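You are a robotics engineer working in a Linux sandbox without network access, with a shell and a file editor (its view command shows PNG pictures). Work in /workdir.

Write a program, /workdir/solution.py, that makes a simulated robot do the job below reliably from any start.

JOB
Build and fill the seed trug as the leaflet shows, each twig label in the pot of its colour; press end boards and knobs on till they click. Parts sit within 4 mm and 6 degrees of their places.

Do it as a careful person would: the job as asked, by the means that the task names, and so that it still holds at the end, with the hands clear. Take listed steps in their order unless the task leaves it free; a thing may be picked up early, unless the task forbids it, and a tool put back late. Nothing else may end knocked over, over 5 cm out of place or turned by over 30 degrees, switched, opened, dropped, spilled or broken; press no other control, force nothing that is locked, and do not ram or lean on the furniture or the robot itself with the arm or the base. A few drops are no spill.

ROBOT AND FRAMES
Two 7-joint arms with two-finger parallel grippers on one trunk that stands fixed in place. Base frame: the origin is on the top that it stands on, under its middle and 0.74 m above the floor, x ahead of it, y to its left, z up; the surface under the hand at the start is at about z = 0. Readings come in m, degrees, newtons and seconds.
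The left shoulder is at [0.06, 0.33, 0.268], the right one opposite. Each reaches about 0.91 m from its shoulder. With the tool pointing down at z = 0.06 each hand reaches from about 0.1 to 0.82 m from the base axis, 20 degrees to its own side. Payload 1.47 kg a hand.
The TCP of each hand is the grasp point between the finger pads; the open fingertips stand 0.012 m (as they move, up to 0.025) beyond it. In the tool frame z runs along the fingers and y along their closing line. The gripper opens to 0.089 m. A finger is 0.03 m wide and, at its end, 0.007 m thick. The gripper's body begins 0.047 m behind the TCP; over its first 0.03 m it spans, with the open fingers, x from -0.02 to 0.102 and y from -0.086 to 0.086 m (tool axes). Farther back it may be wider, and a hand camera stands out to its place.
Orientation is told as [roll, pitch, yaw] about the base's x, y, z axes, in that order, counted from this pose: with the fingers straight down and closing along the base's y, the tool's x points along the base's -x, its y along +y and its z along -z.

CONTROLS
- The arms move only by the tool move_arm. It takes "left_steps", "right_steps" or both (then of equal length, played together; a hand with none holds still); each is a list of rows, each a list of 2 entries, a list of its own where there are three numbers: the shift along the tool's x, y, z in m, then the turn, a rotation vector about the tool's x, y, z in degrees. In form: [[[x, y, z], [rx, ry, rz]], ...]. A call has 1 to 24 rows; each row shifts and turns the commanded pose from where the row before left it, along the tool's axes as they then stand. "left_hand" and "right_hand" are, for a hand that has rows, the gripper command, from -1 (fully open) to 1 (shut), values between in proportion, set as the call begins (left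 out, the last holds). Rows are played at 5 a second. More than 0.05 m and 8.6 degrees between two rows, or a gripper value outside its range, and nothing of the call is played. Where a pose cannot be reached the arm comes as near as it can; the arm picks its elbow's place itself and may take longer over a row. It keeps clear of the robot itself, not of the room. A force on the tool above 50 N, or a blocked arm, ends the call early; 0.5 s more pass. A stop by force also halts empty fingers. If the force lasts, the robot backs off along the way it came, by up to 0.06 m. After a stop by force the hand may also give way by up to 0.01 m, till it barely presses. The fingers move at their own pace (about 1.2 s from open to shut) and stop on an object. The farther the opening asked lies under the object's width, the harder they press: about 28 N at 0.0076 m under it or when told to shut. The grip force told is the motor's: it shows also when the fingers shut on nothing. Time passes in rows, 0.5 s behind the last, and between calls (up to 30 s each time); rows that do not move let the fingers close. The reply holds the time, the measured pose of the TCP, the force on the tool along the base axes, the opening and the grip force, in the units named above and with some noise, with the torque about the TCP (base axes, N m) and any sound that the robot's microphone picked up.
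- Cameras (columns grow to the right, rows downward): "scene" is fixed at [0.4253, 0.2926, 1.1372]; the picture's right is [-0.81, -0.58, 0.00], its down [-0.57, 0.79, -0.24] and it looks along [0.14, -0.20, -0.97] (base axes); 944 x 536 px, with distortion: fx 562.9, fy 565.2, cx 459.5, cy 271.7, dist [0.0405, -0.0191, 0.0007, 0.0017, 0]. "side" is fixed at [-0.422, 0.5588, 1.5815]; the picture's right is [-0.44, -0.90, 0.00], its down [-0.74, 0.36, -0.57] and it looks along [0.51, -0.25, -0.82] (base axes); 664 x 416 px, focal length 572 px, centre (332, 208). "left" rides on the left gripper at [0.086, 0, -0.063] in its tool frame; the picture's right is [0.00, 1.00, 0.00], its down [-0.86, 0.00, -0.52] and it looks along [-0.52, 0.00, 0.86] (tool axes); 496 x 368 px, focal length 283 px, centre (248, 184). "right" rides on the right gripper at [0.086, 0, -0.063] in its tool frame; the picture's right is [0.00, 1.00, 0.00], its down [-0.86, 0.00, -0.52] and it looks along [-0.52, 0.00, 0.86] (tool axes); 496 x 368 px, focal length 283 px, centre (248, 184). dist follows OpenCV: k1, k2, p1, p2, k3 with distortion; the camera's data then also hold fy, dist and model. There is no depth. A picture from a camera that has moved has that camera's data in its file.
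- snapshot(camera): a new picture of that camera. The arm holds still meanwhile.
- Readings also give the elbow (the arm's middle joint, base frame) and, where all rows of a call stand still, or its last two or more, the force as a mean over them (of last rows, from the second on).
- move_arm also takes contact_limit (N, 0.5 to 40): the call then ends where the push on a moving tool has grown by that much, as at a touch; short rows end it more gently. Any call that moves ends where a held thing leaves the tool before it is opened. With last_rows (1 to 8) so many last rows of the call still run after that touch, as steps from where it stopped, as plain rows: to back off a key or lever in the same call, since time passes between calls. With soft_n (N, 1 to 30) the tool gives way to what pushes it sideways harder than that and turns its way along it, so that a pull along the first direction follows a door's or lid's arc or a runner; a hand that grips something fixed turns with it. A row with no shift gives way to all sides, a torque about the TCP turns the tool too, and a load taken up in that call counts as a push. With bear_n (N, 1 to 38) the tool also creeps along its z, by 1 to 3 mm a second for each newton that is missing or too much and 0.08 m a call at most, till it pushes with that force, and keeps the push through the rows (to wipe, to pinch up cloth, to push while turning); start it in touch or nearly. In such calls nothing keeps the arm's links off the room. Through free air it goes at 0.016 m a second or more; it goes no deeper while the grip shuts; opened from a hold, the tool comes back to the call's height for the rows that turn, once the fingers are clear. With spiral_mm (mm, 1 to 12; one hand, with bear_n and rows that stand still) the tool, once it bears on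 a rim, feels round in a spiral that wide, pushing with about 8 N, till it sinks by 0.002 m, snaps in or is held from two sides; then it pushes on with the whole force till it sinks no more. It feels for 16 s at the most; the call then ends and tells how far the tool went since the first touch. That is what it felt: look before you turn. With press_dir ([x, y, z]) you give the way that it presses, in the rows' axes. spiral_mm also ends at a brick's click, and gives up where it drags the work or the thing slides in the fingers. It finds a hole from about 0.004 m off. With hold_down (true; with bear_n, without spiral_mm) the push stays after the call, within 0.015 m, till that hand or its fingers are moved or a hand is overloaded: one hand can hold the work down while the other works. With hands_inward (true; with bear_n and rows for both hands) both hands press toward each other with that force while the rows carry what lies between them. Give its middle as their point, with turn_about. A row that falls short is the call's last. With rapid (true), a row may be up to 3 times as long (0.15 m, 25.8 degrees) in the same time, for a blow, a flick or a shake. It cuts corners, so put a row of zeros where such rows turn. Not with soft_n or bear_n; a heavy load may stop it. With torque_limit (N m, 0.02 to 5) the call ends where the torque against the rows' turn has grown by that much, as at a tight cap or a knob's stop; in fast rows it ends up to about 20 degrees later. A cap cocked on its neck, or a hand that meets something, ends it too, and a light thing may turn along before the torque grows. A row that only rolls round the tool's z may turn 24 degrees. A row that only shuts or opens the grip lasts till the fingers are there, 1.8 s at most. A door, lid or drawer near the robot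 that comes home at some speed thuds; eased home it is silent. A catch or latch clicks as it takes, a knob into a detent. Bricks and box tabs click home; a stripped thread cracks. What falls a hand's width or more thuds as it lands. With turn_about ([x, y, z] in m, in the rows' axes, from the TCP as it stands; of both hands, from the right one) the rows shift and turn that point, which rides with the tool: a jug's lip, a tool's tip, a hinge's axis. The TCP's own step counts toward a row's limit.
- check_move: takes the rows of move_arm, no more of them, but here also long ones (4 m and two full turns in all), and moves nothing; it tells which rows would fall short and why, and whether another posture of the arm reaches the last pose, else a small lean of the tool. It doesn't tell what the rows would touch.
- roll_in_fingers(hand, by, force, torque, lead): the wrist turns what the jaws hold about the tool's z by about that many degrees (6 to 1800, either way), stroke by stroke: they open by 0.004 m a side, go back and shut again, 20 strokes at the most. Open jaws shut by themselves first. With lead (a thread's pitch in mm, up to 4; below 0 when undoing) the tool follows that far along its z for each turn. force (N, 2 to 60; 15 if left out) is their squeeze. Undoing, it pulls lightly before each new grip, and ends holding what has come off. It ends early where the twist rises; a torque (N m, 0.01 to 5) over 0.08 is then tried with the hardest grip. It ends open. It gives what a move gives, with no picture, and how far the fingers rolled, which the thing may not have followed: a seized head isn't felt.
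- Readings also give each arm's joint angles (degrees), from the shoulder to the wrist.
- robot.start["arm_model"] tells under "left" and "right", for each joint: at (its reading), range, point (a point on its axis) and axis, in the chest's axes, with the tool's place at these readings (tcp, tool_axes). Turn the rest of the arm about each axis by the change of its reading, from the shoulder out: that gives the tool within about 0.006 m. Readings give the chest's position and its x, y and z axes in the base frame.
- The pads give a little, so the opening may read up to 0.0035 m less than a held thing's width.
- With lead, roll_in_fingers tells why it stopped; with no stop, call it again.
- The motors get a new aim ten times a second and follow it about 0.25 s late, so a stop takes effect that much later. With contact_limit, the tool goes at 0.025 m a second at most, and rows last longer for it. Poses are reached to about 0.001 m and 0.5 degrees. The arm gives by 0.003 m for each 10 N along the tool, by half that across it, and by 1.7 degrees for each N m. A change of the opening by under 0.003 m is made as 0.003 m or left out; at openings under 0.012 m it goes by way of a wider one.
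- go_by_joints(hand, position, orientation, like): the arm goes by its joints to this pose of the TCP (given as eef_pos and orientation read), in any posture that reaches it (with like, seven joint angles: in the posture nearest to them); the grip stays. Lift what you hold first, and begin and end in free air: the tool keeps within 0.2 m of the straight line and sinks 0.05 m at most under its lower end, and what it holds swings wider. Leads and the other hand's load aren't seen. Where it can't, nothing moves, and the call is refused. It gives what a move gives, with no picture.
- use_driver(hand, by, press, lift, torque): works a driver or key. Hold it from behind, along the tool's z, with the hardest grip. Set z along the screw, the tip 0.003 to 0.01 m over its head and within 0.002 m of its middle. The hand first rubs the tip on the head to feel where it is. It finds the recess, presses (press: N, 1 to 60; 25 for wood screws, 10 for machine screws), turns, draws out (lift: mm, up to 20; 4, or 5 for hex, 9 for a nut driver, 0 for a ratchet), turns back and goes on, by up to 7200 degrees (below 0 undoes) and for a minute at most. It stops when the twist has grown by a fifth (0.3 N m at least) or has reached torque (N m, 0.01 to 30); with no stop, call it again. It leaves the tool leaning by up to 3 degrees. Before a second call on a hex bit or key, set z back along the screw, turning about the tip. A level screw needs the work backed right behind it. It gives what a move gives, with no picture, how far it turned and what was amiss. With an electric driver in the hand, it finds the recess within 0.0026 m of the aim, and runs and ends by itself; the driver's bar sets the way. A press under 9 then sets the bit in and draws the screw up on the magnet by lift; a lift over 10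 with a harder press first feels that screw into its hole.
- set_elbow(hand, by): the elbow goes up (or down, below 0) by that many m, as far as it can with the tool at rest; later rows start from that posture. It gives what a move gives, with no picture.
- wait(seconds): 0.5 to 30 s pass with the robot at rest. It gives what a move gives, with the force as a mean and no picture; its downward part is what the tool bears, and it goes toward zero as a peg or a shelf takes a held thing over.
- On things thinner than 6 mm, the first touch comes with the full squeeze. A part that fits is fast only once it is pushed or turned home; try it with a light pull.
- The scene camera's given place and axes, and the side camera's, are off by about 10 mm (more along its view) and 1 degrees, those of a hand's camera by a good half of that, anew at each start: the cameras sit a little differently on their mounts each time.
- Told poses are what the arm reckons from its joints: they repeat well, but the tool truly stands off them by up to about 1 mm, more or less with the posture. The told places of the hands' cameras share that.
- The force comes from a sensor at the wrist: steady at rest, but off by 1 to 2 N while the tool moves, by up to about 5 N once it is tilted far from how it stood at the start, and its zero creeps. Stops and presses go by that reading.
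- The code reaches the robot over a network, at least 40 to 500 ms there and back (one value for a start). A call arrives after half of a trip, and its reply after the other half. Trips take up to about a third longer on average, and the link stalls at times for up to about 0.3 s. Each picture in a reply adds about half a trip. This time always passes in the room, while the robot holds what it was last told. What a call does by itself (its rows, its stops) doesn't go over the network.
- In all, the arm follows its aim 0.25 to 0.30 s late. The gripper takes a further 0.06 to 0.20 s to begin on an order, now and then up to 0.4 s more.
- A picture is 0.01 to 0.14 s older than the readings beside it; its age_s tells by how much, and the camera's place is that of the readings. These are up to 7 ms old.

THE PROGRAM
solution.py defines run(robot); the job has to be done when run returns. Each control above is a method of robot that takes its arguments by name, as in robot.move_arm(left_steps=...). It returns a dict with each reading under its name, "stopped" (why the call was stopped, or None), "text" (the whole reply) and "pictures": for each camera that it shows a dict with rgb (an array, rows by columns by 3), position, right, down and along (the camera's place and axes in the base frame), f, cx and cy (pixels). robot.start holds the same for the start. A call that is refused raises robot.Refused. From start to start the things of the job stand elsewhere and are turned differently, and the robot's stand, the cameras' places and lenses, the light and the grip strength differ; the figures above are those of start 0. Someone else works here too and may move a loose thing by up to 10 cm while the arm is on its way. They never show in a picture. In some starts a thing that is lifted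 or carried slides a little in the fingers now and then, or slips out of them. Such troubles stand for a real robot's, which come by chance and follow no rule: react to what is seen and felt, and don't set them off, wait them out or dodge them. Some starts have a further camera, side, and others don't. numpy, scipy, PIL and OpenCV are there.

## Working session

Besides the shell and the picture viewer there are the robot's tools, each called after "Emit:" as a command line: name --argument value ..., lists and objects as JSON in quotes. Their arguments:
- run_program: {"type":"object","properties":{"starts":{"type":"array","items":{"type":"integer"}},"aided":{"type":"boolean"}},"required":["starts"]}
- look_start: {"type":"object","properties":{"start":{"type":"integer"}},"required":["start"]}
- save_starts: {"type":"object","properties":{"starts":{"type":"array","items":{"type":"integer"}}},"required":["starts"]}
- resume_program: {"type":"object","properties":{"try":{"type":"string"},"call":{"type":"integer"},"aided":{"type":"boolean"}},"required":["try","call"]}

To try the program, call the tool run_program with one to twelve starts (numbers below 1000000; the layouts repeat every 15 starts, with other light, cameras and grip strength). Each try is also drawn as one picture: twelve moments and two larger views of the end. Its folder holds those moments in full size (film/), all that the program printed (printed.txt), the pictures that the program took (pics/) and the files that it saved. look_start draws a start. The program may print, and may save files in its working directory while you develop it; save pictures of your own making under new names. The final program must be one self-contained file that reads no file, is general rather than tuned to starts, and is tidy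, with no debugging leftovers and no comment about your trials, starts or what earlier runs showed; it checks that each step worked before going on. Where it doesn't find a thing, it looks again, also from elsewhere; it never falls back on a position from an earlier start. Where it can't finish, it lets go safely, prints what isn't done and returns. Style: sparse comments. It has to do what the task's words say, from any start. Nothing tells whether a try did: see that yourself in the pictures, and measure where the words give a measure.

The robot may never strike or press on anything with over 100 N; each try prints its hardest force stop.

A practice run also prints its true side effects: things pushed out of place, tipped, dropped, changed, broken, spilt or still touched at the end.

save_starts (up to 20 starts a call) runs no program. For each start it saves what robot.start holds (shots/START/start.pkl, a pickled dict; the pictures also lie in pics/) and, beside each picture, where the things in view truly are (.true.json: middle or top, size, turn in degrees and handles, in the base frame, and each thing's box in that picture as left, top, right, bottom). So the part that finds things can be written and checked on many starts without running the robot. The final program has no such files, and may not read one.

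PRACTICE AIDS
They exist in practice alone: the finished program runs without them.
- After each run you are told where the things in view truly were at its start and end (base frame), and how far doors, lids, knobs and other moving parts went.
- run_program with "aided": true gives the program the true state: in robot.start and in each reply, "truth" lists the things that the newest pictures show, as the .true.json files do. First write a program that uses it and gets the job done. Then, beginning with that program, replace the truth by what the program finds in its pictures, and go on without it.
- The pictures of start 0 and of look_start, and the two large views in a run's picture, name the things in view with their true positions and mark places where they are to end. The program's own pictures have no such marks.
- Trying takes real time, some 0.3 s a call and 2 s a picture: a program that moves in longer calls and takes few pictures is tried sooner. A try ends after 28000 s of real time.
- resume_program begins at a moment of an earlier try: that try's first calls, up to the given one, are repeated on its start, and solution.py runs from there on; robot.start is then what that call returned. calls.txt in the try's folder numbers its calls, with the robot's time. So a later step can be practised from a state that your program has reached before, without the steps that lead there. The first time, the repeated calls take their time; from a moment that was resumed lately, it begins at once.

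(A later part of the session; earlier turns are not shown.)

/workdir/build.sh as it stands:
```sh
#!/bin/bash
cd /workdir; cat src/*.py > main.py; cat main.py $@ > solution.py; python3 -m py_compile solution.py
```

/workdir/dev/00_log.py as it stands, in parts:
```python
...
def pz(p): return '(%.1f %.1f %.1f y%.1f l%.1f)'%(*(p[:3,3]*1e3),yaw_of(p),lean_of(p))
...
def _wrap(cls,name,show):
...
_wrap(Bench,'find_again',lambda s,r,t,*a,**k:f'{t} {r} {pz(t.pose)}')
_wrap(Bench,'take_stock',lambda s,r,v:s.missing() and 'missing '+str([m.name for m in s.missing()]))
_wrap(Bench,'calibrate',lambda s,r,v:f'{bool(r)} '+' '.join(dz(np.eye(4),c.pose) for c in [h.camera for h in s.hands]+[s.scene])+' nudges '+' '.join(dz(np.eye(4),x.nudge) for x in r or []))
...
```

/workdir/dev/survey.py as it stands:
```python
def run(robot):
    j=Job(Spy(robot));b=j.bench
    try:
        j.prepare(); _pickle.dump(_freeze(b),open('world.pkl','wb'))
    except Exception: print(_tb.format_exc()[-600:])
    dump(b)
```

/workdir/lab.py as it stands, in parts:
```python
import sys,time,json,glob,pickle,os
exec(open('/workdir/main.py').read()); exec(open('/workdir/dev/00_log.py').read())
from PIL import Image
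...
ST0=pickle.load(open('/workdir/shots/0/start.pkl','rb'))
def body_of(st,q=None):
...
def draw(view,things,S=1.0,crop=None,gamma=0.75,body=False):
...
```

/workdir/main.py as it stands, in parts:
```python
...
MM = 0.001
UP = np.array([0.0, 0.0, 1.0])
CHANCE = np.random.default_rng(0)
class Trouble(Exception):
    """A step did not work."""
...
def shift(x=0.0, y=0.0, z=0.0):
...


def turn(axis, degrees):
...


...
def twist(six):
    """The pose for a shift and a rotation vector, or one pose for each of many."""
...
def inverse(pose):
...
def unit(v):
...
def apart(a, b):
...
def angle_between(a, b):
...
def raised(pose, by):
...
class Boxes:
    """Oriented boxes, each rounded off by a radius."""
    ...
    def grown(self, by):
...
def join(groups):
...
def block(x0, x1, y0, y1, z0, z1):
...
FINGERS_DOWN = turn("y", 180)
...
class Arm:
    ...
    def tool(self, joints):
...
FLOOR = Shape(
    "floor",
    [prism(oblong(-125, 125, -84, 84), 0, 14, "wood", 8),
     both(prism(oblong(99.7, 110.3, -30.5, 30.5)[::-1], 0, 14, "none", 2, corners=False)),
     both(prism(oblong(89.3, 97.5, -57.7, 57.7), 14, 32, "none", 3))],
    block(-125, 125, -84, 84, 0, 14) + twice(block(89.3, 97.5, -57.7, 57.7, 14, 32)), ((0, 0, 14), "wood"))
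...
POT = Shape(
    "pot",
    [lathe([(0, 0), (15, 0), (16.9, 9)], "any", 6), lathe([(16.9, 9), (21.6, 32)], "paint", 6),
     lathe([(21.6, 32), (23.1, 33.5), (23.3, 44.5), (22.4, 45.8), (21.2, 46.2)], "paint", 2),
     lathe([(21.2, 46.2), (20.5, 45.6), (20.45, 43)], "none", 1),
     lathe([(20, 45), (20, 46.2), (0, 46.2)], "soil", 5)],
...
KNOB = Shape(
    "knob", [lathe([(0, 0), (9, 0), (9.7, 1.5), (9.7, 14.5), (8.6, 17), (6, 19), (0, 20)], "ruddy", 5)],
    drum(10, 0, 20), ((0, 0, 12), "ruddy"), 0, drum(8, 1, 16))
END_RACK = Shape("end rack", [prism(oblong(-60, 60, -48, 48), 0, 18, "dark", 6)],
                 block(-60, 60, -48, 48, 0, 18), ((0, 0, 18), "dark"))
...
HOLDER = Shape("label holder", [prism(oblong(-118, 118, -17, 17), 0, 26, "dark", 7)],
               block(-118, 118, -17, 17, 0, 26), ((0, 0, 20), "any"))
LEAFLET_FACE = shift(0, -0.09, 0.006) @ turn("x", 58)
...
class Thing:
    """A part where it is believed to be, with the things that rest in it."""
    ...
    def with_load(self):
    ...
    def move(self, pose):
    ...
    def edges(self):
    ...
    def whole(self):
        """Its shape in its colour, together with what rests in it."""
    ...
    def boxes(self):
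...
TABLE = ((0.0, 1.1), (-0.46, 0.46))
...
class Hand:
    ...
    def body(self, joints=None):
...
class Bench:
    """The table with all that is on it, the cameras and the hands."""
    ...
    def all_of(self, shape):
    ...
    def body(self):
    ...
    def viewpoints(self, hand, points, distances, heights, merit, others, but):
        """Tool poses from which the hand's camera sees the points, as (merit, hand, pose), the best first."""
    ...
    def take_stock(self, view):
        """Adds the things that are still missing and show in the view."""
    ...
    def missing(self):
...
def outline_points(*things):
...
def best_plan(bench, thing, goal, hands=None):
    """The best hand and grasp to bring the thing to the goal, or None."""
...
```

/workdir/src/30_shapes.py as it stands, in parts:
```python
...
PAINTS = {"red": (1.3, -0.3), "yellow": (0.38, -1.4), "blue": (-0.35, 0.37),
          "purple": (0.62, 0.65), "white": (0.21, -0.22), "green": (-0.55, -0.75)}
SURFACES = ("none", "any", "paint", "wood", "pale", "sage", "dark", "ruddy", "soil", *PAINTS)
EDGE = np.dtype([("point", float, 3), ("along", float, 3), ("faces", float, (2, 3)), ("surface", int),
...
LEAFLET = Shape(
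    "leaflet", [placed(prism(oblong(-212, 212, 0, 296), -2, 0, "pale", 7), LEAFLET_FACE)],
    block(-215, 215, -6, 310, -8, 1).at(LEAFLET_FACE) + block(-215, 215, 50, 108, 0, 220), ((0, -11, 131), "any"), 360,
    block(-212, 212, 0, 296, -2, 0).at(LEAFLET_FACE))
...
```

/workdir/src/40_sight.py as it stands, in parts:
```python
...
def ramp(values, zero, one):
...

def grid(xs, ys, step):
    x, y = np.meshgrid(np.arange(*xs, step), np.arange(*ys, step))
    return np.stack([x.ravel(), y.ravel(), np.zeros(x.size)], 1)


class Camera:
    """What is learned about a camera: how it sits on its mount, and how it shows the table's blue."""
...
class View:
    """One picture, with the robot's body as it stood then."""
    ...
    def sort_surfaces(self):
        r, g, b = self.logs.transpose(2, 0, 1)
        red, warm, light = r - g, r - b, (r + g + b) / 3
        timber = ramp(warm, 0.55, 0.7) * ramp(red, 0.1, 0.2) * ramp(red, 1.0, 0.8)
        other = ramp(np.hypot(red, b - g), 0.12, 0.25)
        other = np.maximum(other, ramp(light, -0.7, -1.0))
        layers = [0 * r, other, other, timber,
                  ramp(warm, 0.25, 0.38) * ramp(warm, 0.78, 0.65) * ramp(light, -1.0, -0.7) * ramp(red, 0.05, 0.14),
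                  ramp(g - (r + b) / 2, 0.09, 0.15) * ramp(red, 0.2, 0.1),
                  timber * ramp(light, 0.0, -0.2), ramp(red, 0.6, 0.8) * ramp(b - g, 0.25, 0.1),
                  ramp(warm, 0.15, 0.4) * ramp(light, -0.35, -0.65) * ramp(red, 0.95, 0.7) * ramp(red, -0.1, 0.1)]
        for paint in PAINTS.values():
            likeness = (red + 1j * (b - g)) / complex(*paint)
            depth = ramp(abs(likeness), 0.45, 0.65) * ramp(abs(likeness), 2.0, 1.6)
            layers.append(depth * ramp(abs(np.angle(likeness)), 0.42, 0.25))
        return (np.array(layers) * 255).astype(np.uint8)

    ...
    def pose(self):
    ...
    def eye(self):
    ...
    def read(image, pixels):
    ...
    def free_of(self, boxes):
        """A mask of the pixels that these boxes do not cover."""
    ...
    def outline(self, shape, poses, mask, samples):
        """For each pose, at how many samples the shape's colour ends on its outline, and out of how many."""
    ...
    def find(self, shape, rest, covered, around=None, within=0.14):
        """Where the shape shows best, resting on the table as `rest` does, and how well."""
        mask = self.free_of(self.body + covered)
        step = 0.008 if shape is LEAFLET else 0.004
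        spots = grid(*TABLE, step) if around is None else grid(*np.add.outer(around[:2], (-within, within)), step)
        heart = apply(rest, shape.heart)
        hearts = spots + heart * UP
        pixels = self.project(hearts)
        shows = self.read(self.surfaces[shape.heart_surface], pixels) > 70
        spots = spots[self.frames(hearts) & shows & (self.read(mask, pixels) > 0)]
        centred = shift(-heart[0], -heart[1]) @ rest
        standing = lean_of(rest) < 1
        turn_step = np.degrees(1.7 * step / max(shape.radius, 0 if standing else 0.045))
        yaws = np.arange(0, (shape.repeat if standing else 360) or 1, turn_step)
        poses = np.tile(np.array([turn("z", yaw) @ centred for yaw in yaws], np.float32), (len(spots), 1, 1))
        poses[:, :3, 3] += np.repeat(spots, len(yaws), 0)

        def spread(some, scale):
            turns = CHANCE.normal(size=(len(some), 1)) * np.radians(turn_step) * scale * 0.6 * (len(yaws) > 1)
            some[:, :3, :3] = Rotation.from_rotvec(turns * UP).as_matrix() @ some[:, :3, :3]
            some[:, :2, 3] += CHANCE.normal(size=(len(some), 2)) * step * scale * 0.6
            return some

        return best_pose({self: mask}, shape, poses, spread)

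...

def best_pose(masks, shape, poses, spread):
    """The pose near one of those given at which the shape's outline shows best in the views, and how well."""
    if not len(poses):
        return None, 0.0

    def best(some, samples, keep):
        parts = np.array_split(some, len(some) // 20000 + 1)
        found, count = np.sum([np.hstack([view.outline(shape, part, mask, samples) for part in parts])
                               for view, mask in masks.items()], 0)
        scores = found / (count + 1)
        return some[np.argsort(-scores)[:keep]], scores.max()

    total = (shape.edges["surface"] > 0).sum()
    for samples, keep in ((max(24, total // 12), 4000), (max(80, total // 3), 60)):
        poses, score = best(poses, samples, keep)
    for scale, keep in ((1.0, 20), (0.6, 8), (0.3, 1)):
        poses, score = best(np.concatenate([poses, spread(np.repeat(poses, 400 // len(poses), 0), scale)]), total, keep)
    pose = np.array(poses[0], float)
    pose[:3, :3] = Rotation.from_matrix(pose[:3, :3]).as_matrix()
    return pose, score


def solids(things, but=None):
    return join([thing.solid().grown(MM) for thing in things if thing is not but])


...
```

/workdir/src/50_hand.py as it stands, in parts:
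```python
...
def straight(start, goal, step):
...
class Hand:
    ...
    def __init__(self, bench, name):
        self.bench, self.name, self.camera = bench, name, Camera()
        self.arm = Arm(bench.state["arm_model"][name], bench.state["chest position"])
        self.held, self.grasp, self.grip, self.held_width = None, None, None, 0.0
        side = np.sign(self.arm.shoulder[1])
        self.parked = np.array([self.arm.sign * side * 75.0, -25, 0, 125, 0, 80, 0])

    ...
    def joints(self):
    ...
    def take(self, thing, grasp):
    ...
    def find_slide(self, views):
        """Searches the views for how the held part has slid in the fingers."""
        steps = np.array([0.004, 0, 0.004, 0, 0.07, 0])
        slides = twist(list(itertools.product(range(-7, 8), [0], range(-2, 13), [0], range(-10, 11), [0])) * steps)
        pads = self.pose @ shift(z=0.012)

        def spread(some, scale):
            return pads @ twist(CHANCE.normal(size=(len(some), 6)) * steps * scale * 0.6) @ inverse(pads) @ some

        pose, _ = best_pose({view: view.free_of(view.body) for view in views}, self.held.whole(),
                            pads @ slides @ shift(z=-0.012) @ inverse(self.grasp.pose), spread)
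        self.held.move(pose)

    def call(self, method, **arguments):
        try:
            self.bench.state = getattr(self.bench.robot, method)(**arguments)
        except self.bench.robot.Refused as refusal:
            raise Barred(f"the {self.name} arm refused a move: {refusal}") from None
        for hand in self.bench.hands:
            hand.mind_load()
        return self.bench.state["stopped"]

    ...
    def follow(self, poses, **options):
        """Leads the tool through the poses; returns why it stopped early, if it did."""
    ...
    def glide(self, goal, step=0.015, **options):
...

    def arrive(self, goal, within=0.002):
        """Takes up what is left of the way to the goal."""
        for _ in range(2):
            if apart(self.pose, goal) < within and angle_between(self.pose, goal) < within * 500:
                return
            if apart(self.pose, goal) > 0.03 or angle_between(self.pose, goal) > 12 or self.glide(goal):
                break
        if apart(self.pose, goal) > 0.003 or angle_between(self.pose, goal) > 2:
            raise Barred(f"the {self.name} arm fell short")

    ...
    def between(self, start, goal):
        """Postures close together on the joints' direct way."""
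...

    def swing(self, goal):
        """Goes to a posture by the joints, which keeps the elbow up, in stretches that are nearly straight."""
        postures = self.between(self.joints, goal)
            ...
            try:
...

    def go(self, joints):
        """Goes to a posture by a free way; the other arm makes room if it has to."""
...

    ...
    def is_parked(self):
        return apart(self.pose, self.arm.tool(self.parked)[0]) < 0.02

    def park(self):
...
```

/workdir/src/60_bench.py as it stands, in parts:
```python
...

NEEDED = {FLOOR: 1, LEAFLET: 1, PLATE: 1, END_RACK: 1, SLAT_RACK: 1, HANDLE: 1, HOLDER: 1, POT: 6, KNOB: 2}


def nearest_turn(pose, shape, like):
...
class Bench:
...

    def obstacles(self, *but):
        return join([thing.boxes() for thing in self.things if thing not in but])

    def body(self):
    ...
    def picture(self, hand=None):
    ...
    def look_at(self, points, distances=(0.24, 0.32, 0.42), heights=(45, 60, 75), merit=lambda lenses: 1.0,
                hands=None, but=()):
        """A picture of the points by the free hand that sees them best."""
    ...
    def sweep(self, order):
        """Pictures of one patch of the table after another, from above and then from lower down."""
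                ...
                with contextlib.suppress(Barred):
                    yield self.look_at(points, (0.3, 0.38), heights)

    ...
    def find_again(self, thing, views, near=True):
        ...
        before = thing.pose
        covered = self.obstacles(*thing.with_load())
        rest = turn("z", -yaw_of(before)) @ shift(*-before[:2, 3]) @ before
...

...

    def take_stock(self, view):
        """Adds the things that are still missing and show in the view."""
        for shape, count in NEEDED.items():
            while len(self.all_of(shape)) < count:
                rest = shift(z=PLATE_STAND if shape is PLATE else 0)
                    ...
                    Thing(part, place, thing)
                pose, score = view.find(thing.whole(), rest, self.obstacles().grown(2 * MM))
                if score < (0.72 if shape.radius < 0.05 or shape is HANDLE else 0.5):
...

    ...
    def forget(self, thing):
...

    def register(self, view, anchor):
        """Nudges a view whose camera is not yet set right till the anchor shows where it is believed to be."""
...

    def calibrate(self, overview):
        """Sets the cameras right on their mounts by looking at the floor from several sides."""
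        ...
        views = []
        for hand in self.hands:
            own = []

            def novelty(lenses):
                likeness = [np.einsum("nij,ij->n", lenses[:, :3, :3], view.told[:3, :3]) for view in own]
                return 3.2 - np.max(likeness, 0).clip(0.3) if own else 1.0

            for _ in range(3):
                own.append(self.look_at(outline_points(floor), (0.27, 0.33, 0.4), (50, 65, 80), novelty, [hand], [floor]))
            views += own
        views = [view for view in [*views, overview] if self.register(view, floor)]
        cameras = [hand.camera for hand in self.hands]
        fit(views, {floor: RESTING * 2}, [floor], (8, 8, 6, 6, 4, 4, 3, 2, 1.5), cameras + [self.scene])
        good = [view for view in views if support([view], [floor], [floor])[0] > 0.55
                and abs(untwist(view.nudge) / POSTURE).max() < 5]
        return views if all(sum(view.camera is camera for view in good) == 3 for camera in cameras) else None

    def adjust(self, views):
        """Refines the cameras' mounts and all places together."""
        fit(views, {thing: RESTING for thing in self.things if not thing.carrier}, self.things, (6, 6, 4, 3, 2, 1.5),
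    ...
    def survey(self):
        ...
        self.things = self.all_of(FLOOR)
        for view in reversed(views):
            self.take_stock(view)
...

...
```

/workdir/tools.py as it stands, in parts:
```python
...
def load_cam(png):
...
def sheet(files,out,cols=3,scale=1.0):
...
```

View /workdir/v/a.png

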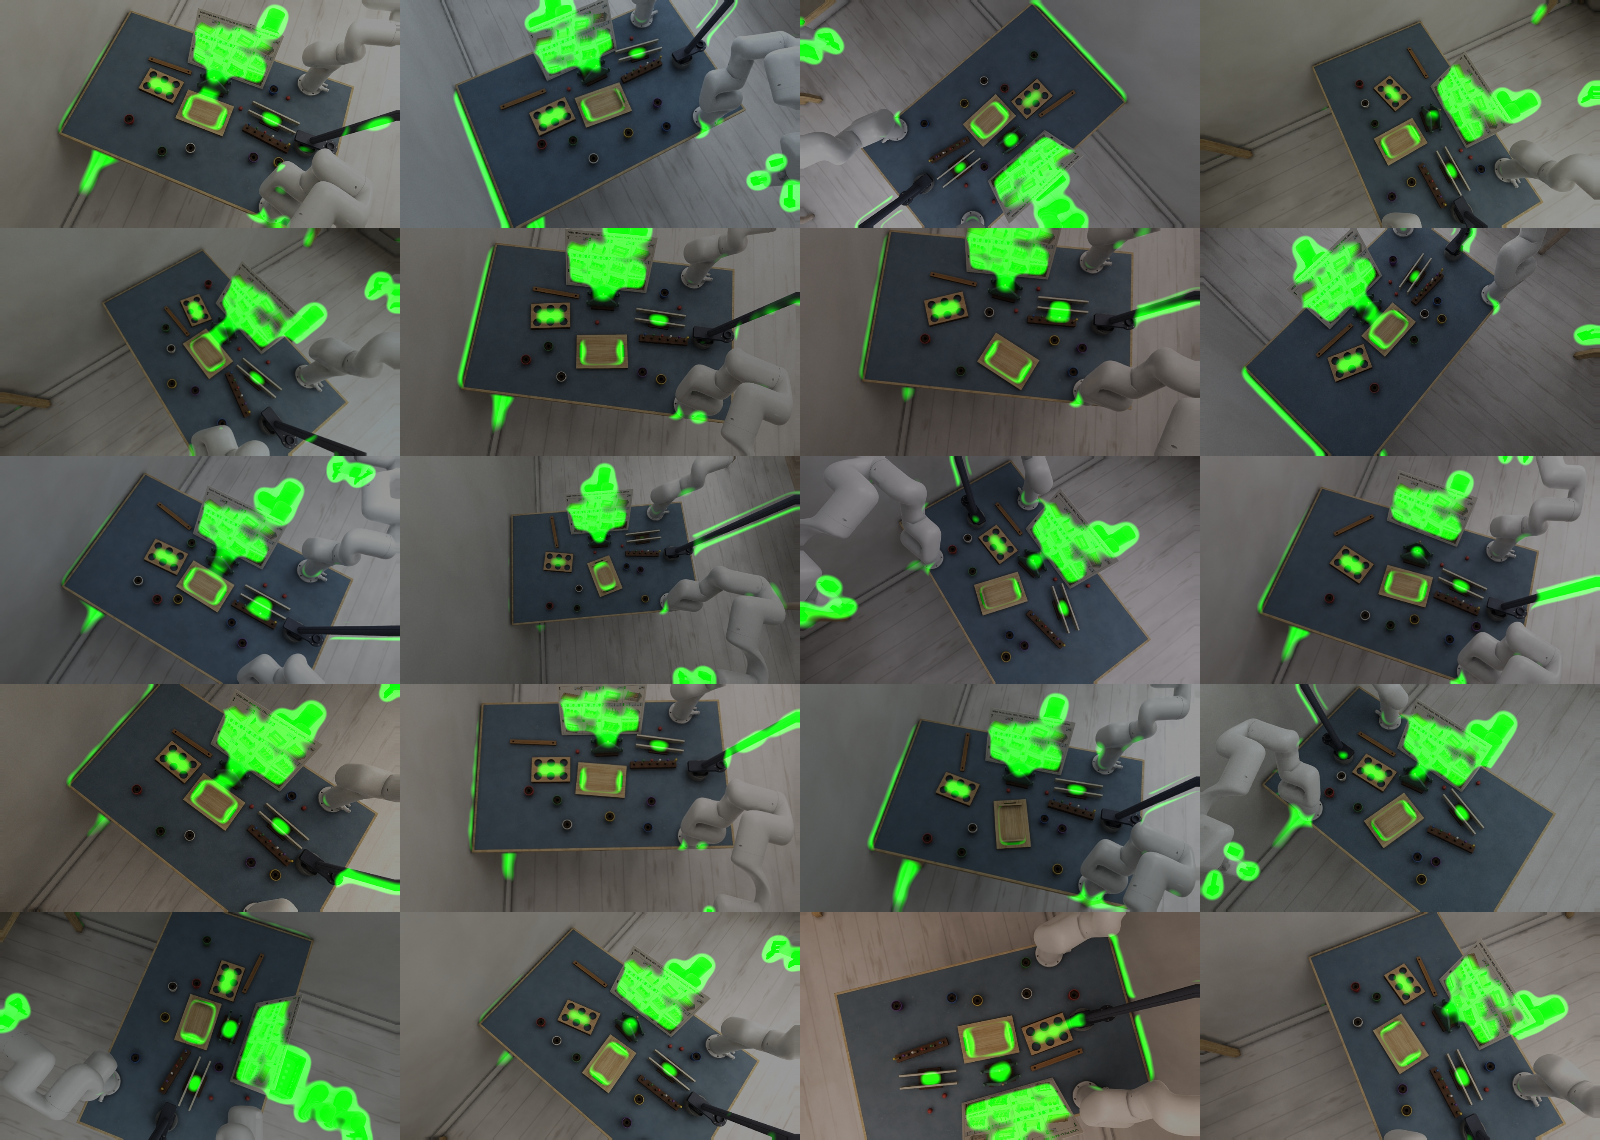

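```bash
cd /workdir && python3 - <<'E'
s=open('src/30_shapes.py').read()
s=s.replace('"ruddy", "soil", *PAINTS)','"ruddy", "soil", "print", *PAINTS)')
s=s.replace('((0, -11, 131), "any"), 360','((0, -11, 131), "print"), 360')
s=s.replace("(ANY)","")
open('src/30_shapes.py','w').write(s)
s=open('src/40_sight.py').read()
s=s.replace('''        layers = [0 * r, other, other, timber,
                  ramp(warm, 0.25, 0.38) * ramp(warm, 0.78, 0.65) * ramp(light, -1.0, -0.7) * ramp(red, 0.05, 0.14),
''','''        pale = ramp(warm, 0.25, 0.38) * ramp(warm, 0.78, 0.65) * ramp(light, -1.0, -0.7) * ramp(red, 0.05, 0.14)
        ink = (cv2.dilate(light, np.ones((7, 7))) - light > 0.5) & (cv2.dilate(pale, np.ones((7, 7))) > 0.5)
        printed = ramp(blurred(ink, 25), 0.03, 0.1) * ramp(blurred(other < 0.25, 25), 0.3, 0.15)
        layers = [0 * r, other, other, timber, pale,
''')
s=s.replace('''* ramp(red, 0.95, 0.7) * ramp(red, -0.1, 0.1)]''','''* ramp(red, 0.95, 0.7) * ramp(red, -0.1, 0.1),
                  ramp(blurred(printed, 70), 0.5, 0.7)]''')
s=s.replace('''def grid(xs''','''def blurred(image, size):
    return cv2.blur(image.astype(np.float32), (size, size))


def grid(xs''')
s=s.replace("parts = np.array_split(some, len(some) // 20000 + 1)","parts = np.array_split(some, len(some) * samples // 150000 + 1)")
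open('src/40_sight.py','w').write(s)
E
./build.sh; cat > t_x.py <<'E'
from lab import *
import resource
rss=lambda:resource.getrusage(resource.RUSAGE_SELF).ru_maxrss//1024
print(rss())
for f in sorted(glob.glob('runs/018_start*/pics/*_scene.png')+glob.glob('runs/008_start*/pics/*_scene.png')):
    if '000_' in f or int(os.path.basename(f)[:3])>9: continue
    b=Bench(type('R',(),{'start':ST0})); body=body_of(ST0,{h.name:h.parked for h in b.hands}).grown(.01)
    v=View(load_cam(f),Camera(),body); t=time.time()
    p,s=v.find(LEAFLET,np.eye(4),Boxes()); P=v.surfaces[SURFACES.index('print')]>70
    print(f[5:17],p is not None and pz(p),'%.2f'%s,'blobs',cv2.connectedComponents(P.astype(np.uint8))[0]-1,P.sum(),'%.1fs'%(time.time()-t),rss())
t=time.time(); b.take_stock(v); print(time.time()-t,rss(),b.missing())
E
OMP_NUM_THREADS=1 python3 t_x.py
```

```text
99
008_start15/ (496.6 -326.0 0.0 y-179.8 l0.0) 0.72 blobs 1 19352 0.4s 247
008_start16/ (538.8 -307.5 0.0 y-178.8 l0.0) 0.64 blobs 3 20092 0.4s 263
008_start17/ (484.6 -316.2 0.0 y178.4 l0.0) 0.76 blobs 2 26649 0.4s 265
008_start18/ (455.0 -287.7 0.0 y176.7 l0.0) 0.74 blobs 2 18547 0.4s 265
008_start19/ (530.8 -314.8 0.0 y-177.3 l0.0) 0.58 blobs 2 17773 0.4s 269
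008_start21/ (497.3 -276.9 0.0 y179.6 l0.0) 0.71 blobs 1 20353 0.4s 269
008_start22/ (499.8 -334.6 0.0 y179.5 l0.0) 0.74 blobs 1 17375 0.3s 269
008_start23/ (575.2 -304.6 0.0 y-179.7 l0.0) 0.67 blobs 2 22363 0.4s 269
008_start24/ (524.5 -352.1 0.0 y-179.3 l0.0) 0.63 blobs 2 23253 0.3s 269
008_start25/ (491.5 -324.5 0.0 y-179.9 l0.0) 0.61 blobs 2 13284 0.4s 269
008_start26/ (422.3 286.0 0.0 y-1.5 l0.0) 0.68 blobs 3 22747 0.4s 269
008_start27/ (484.5 -351.5 0.0 y175.6 l0.0) 0.62 blobs 2 17474 0.3s 269
018_start0/p (482.3 -307.9 0.0 y178.9 l0.0) 0.72 blobs 2 28311 0.4s 269
018_start1/p (486.1 -317.4 0.0 y179.4 l0.0) 0.70 blobs 2 13475 0.3s 269
018_start10/ (401.6 -324.9 0.0 y-10.3 l0.0) 0.56 blobs 1 16187 0.4s 269
018_start11/ (428.9 319.7 0.0 y-0.3 l0.0) 0.70 blobs 2 23809 0.4s 269
018_start2/p (493.9 -275.7 0.0 y-179.7 l0.0) 0.64 blobs 2 38963 0.3s 277
018_start3/p (478.2 -286.4 0.0 y-179.7 l0.0) 0.79 blobs 2 22706 0.4s 277
018_start5/p (400.1 301.3 0.0 y0.2 l0.0) 0.76 blobs 1 18634 0.3s 277
018_start6/p (499.0 -286.2 0.0 y-180.0 l0.0) 0.65 blobs 1 23556 0.4s 277
018_start7/p (512.0 -286.2 0.0 y178.9 l0.0) 0.73 blobs 1 26101 0.4s 277
018_start8/p (580.8 -300.3 0.0 y-179.3 l0.0) 0.66 blobs 2 21349 0.4s 277
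018_start9/p (483.2 -299.4 0.0 y-179.7 l0.0) 0.69 blobs 4 29111 0.4s 277
8.947335720062256 307 []
```

```bash
cd /workdir && python3 - <<'E'
s=open('src/40_sight.py').read()
s=s.replace("        step = 0.008 if shape is LEAFLET else 0.004\n","        step = 0.004\n")
s=s.replace("""    for samples, keep in ((max(24, total // 12), 4000), (max(80, total // 3), 60)):
        poses, score = best(poses, samples, keep)
""","""    for least, keep in ((max(24, total // 12), 4000), (max(80, total // 3), 60)):
        poses, score = best(poses, max(least, 1500000 // len(poses)), keep)
""")
open('src/40_sight.py','w').write(s)
E
./build.sh; cat >> t_x.py <<'E'
v=View(load_cam(glob.glob('runs/018_start10/pics/00[1-9]_scene.png')[0]),Camera(),body)
p,s=v.find(LEAFLET,np.eye(4),Boxes())
sheet([draw(v,[Thing(LEAFLET,p)],1.0,body=True),np.repeat(v.surfaces[SURFACES.index('pale')][...,None],3,2)],'v/a.png',cols=2)
E
OMP_NUM_THREADS=1 python3 t_x.py | cut -c1-55,68-
```

```text
100
008_start15/ (497.5 -325.5 0.0 y-179.9 l0.0) 0.72 blobss 286
008_start16/ (538.1 -309.1 0.0 y-179.3 l0.0) 0.64 blobss 286
008_start17/ (487.2 -316.4 0.0 y178.3 l0.0) 0.76 blobs  323
008_start18/ (455.3 -288.3 0.0 y176.7 l0.0) 0.75 blobs  323
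008_start19/ (524.8 -314.7 0.0 y-176.9 l0.0) 0.58 blobss 323
008_start21/ (497.2 -278.9 0.0 y179.7 l0.0) 0.71 blobs  352
008_start22/ (499.9 -335.0 0.0 y179.6 l0.0) 0.74 blobs  352
008_start23/ (576.5 -304.0 0.0 y179.9 l0.0) 0.67 blobs  354
008_start24/ (524.8 -352.2 0.0 y-179.0 l0.0) 0.63 blobss 354
008_start25/ (491.4 -323.3 0.0 y-179.7 l0.0) 0.61 blobss 354
008_start26/ (422.2 286.2 0.0 y-0.9 l0.0) 0.69 blobs 3 54
008_start27/ (484.2 -350.7 0.0 y175.3 l0.0) 0.62 blobs  354
018_start0/p (483.6 -311.0 0.0 y177.9 l0.0) 0.73 blobs  354
018_start1/p (484.7 -317.5 0.0 y179.9 l0.0) 0.70 blobs  354
018_start10/ (458.4 -295.5 0.0 y179.9 l0.0) 0.57 blobs  354
018_start11/ (428.8 320.0 0.0 y-0.5 l0.0) 0.70 blobs 2 58
018_start2/p (494.5 -276.2 0.0 y-179.9 l0.0) 0.64 blobss 358
018_start3/p (478.3 -284.6 0.0 y179.7 l0.0) 0.80 blobs  358
018_start5/p (400.3 303.0 0.0 y0.7 l0.0) 0.76 blobs 1 18
018_start6/p (498.7 -286.5 0.0 y179.9 l0.0) 0.65 blobs  358
018_start7/p (512.1 -286.3 0.0 y178.9 l0.0) 0.73 blobs  358
018_start8/p (582.2 -299.1 0.0 y-180.0 l0.0) 0.66 blobss 358
018_start9/p (483.4 -299.2 0.0 y-179.6 l0.0) 0.69 blobss 358
8.693626403808594 358 []
```

View /workdir/v/a.png

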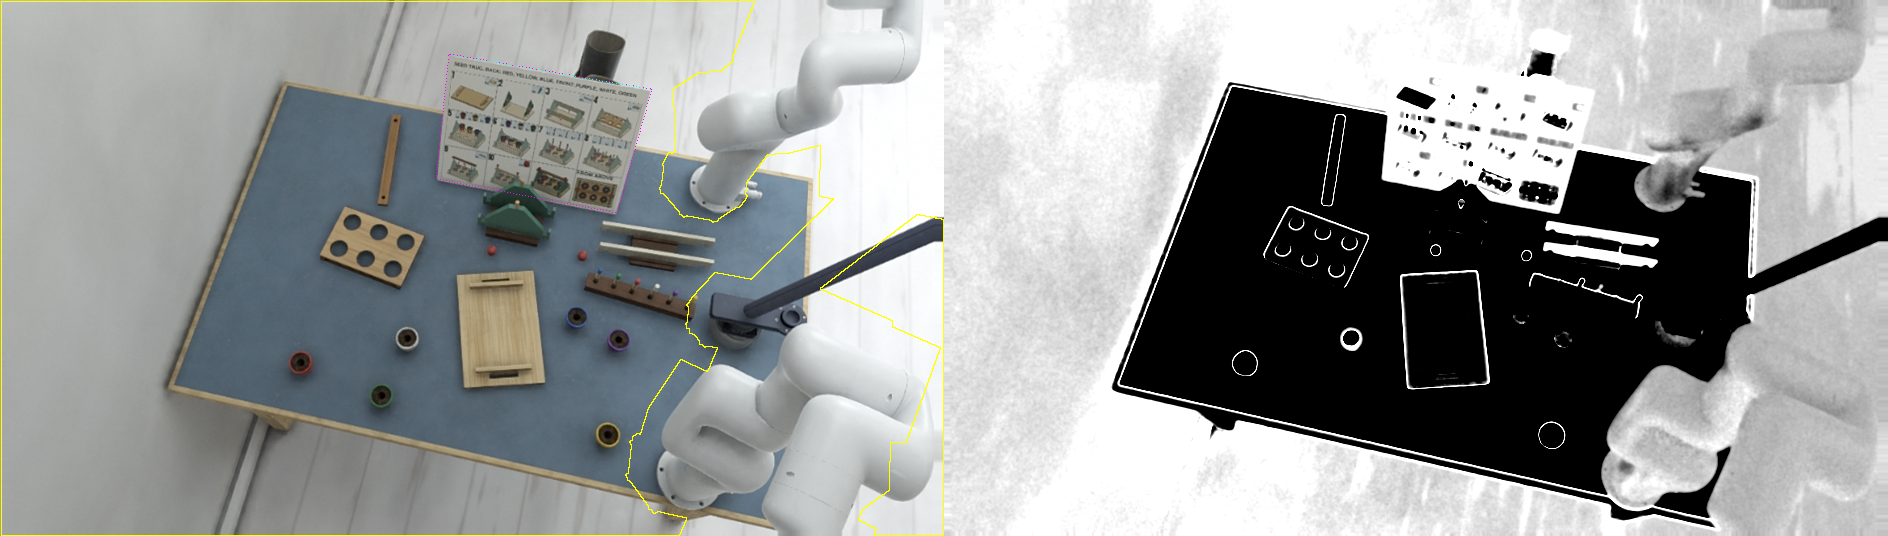

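```bash
cd /workdir && python3 - <<'E'
s=open('src/40_sight.py').read()
s=s.replace("        step = 0.004\n","        step = 0.006 if shape.name == LEAFLET.name else 0.004\n")
s=s.replace('''        poses = np.tile(np.array([turn("z", yaw) @ centred for yaw in yaws], np.float32), (len(spots), 1, 1))
        poses[:, :3, 3] += np.repeat(spots, len(yaws), 0)
''','''        turned = np.array([turn("z", yaw) @ centred for yaw in yaws])
        if shape.name == LEAFLET.name and len(spots):
            turned = turned[turned[:, :3, :3] @ LEAFLET_FACE[:3, 2] @ unit(self.eye - np.median(spots, 0)) > 0.5]
''')
s=s.replace("return best_pose({self: mask}, shape, poses, spread)","return best_pose({self: mask}, shape, turned, spots, spread)")
a=s.index("def best_pose("); b=s.index("def solids(")
s=s[:a]+'''def best_pose(masks, shape, turned, shifts, spread):
    """The pose, near one of the turned poses after one of the shifts, at which the outline shows best, and how well."""
    if not len(turned) or not len(shifts):
        return None, 0.0

    def scores(some, samples):
        parts = np.array_split(some, len(some) * samples // 100000 + 1)
        found, count = np.sum([np.hstack([view.outline(shape, part, mask, samples) for part in parts])
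                               for view, mask in masks.items()], 0)
        return found / (count + 1)

    def best(some, samples, keep):
        return some[np.argsort(-scores(some, samples))[:keep]]

    def moved(poses, by):
        poses[..., :3, 3] += by
        return poses

    total = (shape.edges["surface"] > 0).sum()
    samples = min(total, max(24, total // 12, 1500000 // len(turned) // len(shifts)))
    rough = np.array([scores(moved(np.tile(pose, (len(shifts), 1, 1)), shifts), samples) for pose in turned])
    i, j = np.unravel_index(np.argsort(-rough, None)[:4000], rough.shape)
    poses = best(moved(turned[i], shifts[j]), min(total, max(300, total // 3)), 60)
    for scale, keep in ((1.0, 20), (0.6, 8), (0.3, 1)):
        poses = best(np.concatenate([poses, spread(np.repeat(poses, 400 // len(poses), 0), scale)]), total, keep)
    return poses[0], scores(poses, total)[0]


'''+s[b:]
open('src/40_sight.py','w').write(s)
s=open('src/50_hand.py').read()
a=s.index("        steps = np.array([0.004, 0, 0.004"); b=s.index("    def call(self")
s=s[:a]+'''        steps = np.array([0.004, 0, 0.004, 0, 0.07, 0])
        pads = self.pose @ shift(z=0.012)
        turned = [pads @ turn("y", 4 * k) @ inverse(self.grasp.pose @ shift(z=0.012)) for k in range(-10, 11)]
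        slides = np.array(list(itertools.product(range(-7, 8), [0], range(-2, 13)))) * steps[:3] @ pads[:3, :3].T

        def spread(some, scale):
            return pads @ twist(CHANCE.normal(size=(len(some), 6)) * steps * scale * 0.6) @ inverse(pads) @ some

        masks = {view: view.free_of(view.body) for view in views}
        self.held.move(best_pose(masks, self.held.whole(), np.array(turned), slides, spread)[0])

'''+s[b:]
open('src/50_hand.py','w').write(s)
E
./build.sh; sed -i '/^v=View(load_cam(glob/,$d' t_x.py; OMP_NUM_THREADS=1 python3 t_x.py | cut -c1-50,62-
```

```text
100
008_start15/ (498.0 -325.3 0.0 y-180.0 l0.0) 0.72 52 0.5s 247
008_start16/ (539.4 -306.7 0.0 y-178.4 l0.0) 0.64 92 0.5s 263
008_start17/ (487.2 -316.1 0.0 y178.2 l0.0) 0.76 b9 0.5s 263
008_start18/ (455.9 -288.1 0.0 y177.2 l0.0) 0.75 b7 0.5s 269
008_start19/ (522.1 -313.1 0.0 y-176.1 l0.0) 0.58 73 0.5s 269
008_start21/ (497.2 -276.7 0.0 y179.5 l0.0) 0.71 b3 0.5s 275
008_start22/ (500.5 -334.9 0.0 y180.0 l0.0) 0.74 b5 0.4s 275
008_start23/ (575.2 -303.6 0.0 y179.6 l0.0) 0.67 b3 0.5s 276
008_start24/ (524.6 -352.2 0.0 y-179.1 l0.0) 0.63 53 0.4s 276
008_start25/ (491.2 -324.1 0.0 y-179.8 l0.0) 0.61 84 0.4s 276
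008_start26/ (422.3 286.1 0.0 y-1.1 l0.0) 0.69 blo0.5s 276
008_start27/ (484.4 -350.8 0.0 y175.6 l0.0) 0.62 b4 0.4s 276
018_start0/p (481.7 -311.7 0.0 y179.3 l0.0) 0.72 b1 0.5s 276
018_start1/p (486.1 -317.8 0.0 y179.6 l0.0) 0.70 b5 0.3s 276
018_start10/ (458.4 -295.0 0.0 y-179.9 l0.0) 0.58 87 0.4s 276
018_start11/ (428.8 320.0 0.0 y-0.4 l0.0) 0.70 blo0.5s 276
018_start2/p (494.2 -276.6 0.0 y-179.8 l0.0) 0.64 63 0.4s 276
018_start3/p (478.2 -284.3 0.0 y179.7 l0.0) 0.79 b6 0.4s 276
018_start5/p (400.0 303.0 0.0 y0.7 l0.0) 0.76 blob.3s 276
018_start6/p (500.7 -283.5 0.0 y178.9 l0.0) 0.65 b6 0.4s 276
018_start7/p (511.6 -287.3 0.0 y179.6 l0.0) 0.73 b1 0.5s 276
018_start8/p (580.8 -300.0 0.0 y-179.3 l0.0) 0.66 49 0.5s 276
018_start9/p (484.3 -300.2 0.0 y-178.9 l0.0) 0.69 11 0.5s 276
6.2211151123046875 276 []
```

```bash
cd /workdir && sed -i 's/return (np.array(layers) \* 255).astype(np.uint8)/return np.array([(255 * layer).astype(np.uint8) for layer in layers])/' src/40_sight.py && ./build.sh && cat > t_y.py <<'E'
from lab import *
import resource,tracemalloc
rss=lambda:resource.getrusage(resource.RUSAGE_SELF).ru_maxrss//1024
f=glob.glob('runs/018_start10/pics/00[1-9]_scene.png')[0]
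b=Bench(type('R',(),{'start':ST0})); body=body_of(ST0,{h.name:h.parked for h in b.hands}).grown(.01)
print(rss()); tracemalloc.start()
def pk(n): print(n,tracemalloc.get_traced_memory()[1]>>20,rss()); tracemalloc.reset_peak()
v=View(load_cam(f),Camera(),body); pk('view')
b.take_stock(v); pk('stock')
b.viewpoints(b.hands[0],outline_points(b.things[0]),(0.27, 0.33, 0.4), (50, 65, 80),lambda l:1,b.hands[1].body(),[]); pk('viewpoints')
best_plan(b,b.all_of(POT)[0],b.things[0].pose@shift(z=.014)); pk('plan')
E
OMP_NUM_THREADS=1 python3 t_y.py
```

```text
100
view 81 193
stock 38 193
viewpoints 71 193
plan 70 193
```

```bash
cd /workdir && python3 - <<'E'
s=open('src/50_hand.py').read()
s=s.replace("75.0, -25, 0, 125, 0, 80, 0])","75.0, -25, 0, 111, 0, 94, 0])")
a=s.index("    def swing(self, goal):"); b=s.index("    def go(self, joints):")
s=s[:a]+'''    def repose(self, joints):
        """Goes to a posture by the joints, which keeps the elbow up."""
        pose = self.arm.tool(joints)[0] @ inverse(FINGERS_DOWN)
        return self.call("go_by_joints", hand=self.name, position=pose[:3, 3].tolist(), like=joints.tolist(),
                         orientation=Rotation.from_matrix(pose[:3, :3]).as_euler("xyz", degrees=True).tolist())

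    def swing(self, goal):
        """Takes the joints' direct way to a posture, in stretches that are nearly straight."""
        postures = self.between(self.joints, goal)
        poses = self.arm.tool(postures)
        points = poses[:, :3, 3]
        bulge = np.linalg.norm(np.cross(points - points[0], unit(points[-1] - points[0])), axis=1).max()
        if bulge > 0.13 or points[:, 2].min() < points[[0, -1], 2].min() - 0.03:
            self.swing(postures.mean(0))
            self.swing(goal)
        elif abs(goal - self.joints).max() > 12 or not self.is_at(poses[-1]):
            try:
                stopped = self.repose(goal)
            except Barred:
                stopped = self.follow(poses[1:])
            if stopped:
                raise Trouble(f"the {self.name} arm was stopped on its way: {stopped}")

'''+s[b:]
s=s.replace('''    def arrive(self, goal, within=0.002):''','''    def is_at(self, goal, within=0.003):
        return apart(self.pose, goal) < within and angle_between(self.pose, goal) < within * 600

    def arrive(self, goal, within=0.002):''')
s=s.replace('''            if apart(self.pose, goal) < within and angle_between(self.pose, goal) < within * 500:
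                return
            if apart(self.pose, goal) > 0.03 or angle_between(self.pose, goal) > 12 or self.glide(goal):
                break
        if apart(self.pose, goal) > 0.003 or angle_between(self.pose, goal) > 2:
''','''            if self.is_at(goal, within) or not self.is_at(goal, 0.025) or self.glide(goal, contact_limit=4):
                break
        if not self.is_at(goal):
''')
s=s.replace("return apart(self.pose, self.arm.tool(self.parked)[0]) < 0.02","return self.is_at(self.arm.tool(self.parked)[0], 0.02)")
open('src/50_hand.py','w').write(s)

s=open('src/60_bench.py').read()
s=s.replace('''HOLDER: 1, POT: 6, KNOB: 2}
''','''HOLDER: 1, POT: 6, KNOB: 2}
TALL = {LEAFLET: 265, END_RACK: 155, HOLDER: 95}
''')
s=s.replace('''    def obstacles(self, *but):
        return join([thing.boxes() for thing in self.things if thing not in but])
''','''    def taken(self, *but):
        return join([thing.boxes() for thing in self.things if thing not in but])

    def obstacles(self, *but):
        """The room that things take, and all the room that one not yet found might take."""
        heights = [TALL.get(shape, 50) for shape in self.missing()]
        return join([self.taken(*but), *[block(*np.ravel(TABLE) / MM, 0, max(heights))] * bool(heights)]) if heights \\
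            else self.taken(*but)
'''.replace('''join([self.taken(*but), *[block(*np.ravel(TABLE) / MM, 0, max(heights))] * bool(heights)]) if heights \\
            else self.taken(*but)''','''self.taken(*but) + (block(*np.ravel(TABLE) / MM, 0, max(heights)) if heights else Boxes())'''))
s=s.replace("covered = self.obstacles(*thing.with_load())","covered = self.taken(*thing.with_load())")
s=s.replace("view.find(thing.whole(), rest, self.obstacles().grown(2 * MM))","view.find(thing.whole(), rest, self.taken().grown(2 * MM))")
s=s.replace("yield self.look_at(points, (0.3, 0.38), heights)","yield self.look_at(points, (0.3, 0.38, 0.48), heights)")
s=s.replace('''    def take_stock(self, view):
        """Adds the things that are still missing and show in the view."""
        for shape, count in NEEDED.items():
            while len(self.all_of(shape)) < count:''','''    def take_stock(self, view, shapes=NEEDED):
        """Adds the things that are still missing and show in the view."""
        for shape in shapes:
            while shape in self.missing():''')
s=s.replace('''    def register(self, view, anchor):''','''    def make_sure_of(self, shape):
        """Finds a large thing anew with a hand's camera, first where it is believed to be."""
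        guesses = self.all_of(shape)
        for guess in guesses:
            self.forget(guess)

        def looks():
            for guess in guesses:
                front = guess.pose[:3, :3] @ (LEAFLET_FACE[:3, 2] if shape is LEAFLET else UP)
                with contextlib.suppress(Barred):
                    yield self.look_at(outline_points(guess), (0.38, 0.46, 0.54), (45, 60, 75),
                                       lambda lenses: ramp(-lenses[:, :3, 2] @ front, 0.4, 0.9))
            yield from self.sweep(lambda points: abs(points[:, 0].mean() - 0.5))

        for view in looks():
            self.take_stock(view, [shape])
            if self.all_of(shape):
                return
        raise Trouble(f"the {shape.name} was not found")

    def register(self, view, anchor):''')
a=s.index("        for hand in self.hands:\n            hand.glide(raised("); b=s.index("        for view in reversed(views):")
s=s[:a]+'''        for hand in self.hands:
            hand.glide(raised(hand.pose, max(0.4 - hand.pose[2, 3], 0.01)), 0.03)
            hand.repose(hand.parked)
        overview = self.picture()
        self.take_stock(overview)
        self.make_sure_of(LEAFLET)
        for attempt in range(3):
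            if attempt or not self.all_of(FLOOR):
                self.make_sure_of(FLOOR)
            views = self.calibrate(overview)
            if views:
                break
            for hand in self.hands:
                hand.park()
            overview = self.picture()
        else:
            raise Trouble("the cameras could not be set right on the floor")
        self.things = self.all_of(FLOOR) + self.all_of(LEAFLET)
'''+s[b:]
s=s.replace("(0.27, 0.33, 0.4), (50, 65, 80), novelty","(0.27, 0.34, 0.42), (50, 65, 80), novelty")
open('src/60_bench.py','w').write(s)
s=open('dev/00_log.py').read()
s=s.replace("lambda s,r,v:s.missing() and","lambda s,r,*v:s.missing() and")
s+='''_wrap(Bench,'make_sure_of',lambda s,r,sh:f'{sh.name} {pz(s.all_of(sh)[0].pose)}')
'''
open('dev/00_log.py','w').write(s)
E
./build.sh dev/00_log.py dev/survey.py; python3 -c "
from lab import *
b=Bench(type('R',(),{'start':ST0})); h=b.hands[0]; print(pz(h.arm.tool(h.parked)[0]))"
```

```text
(146.9 654.5 410.1 y75.0 l180.0)
```

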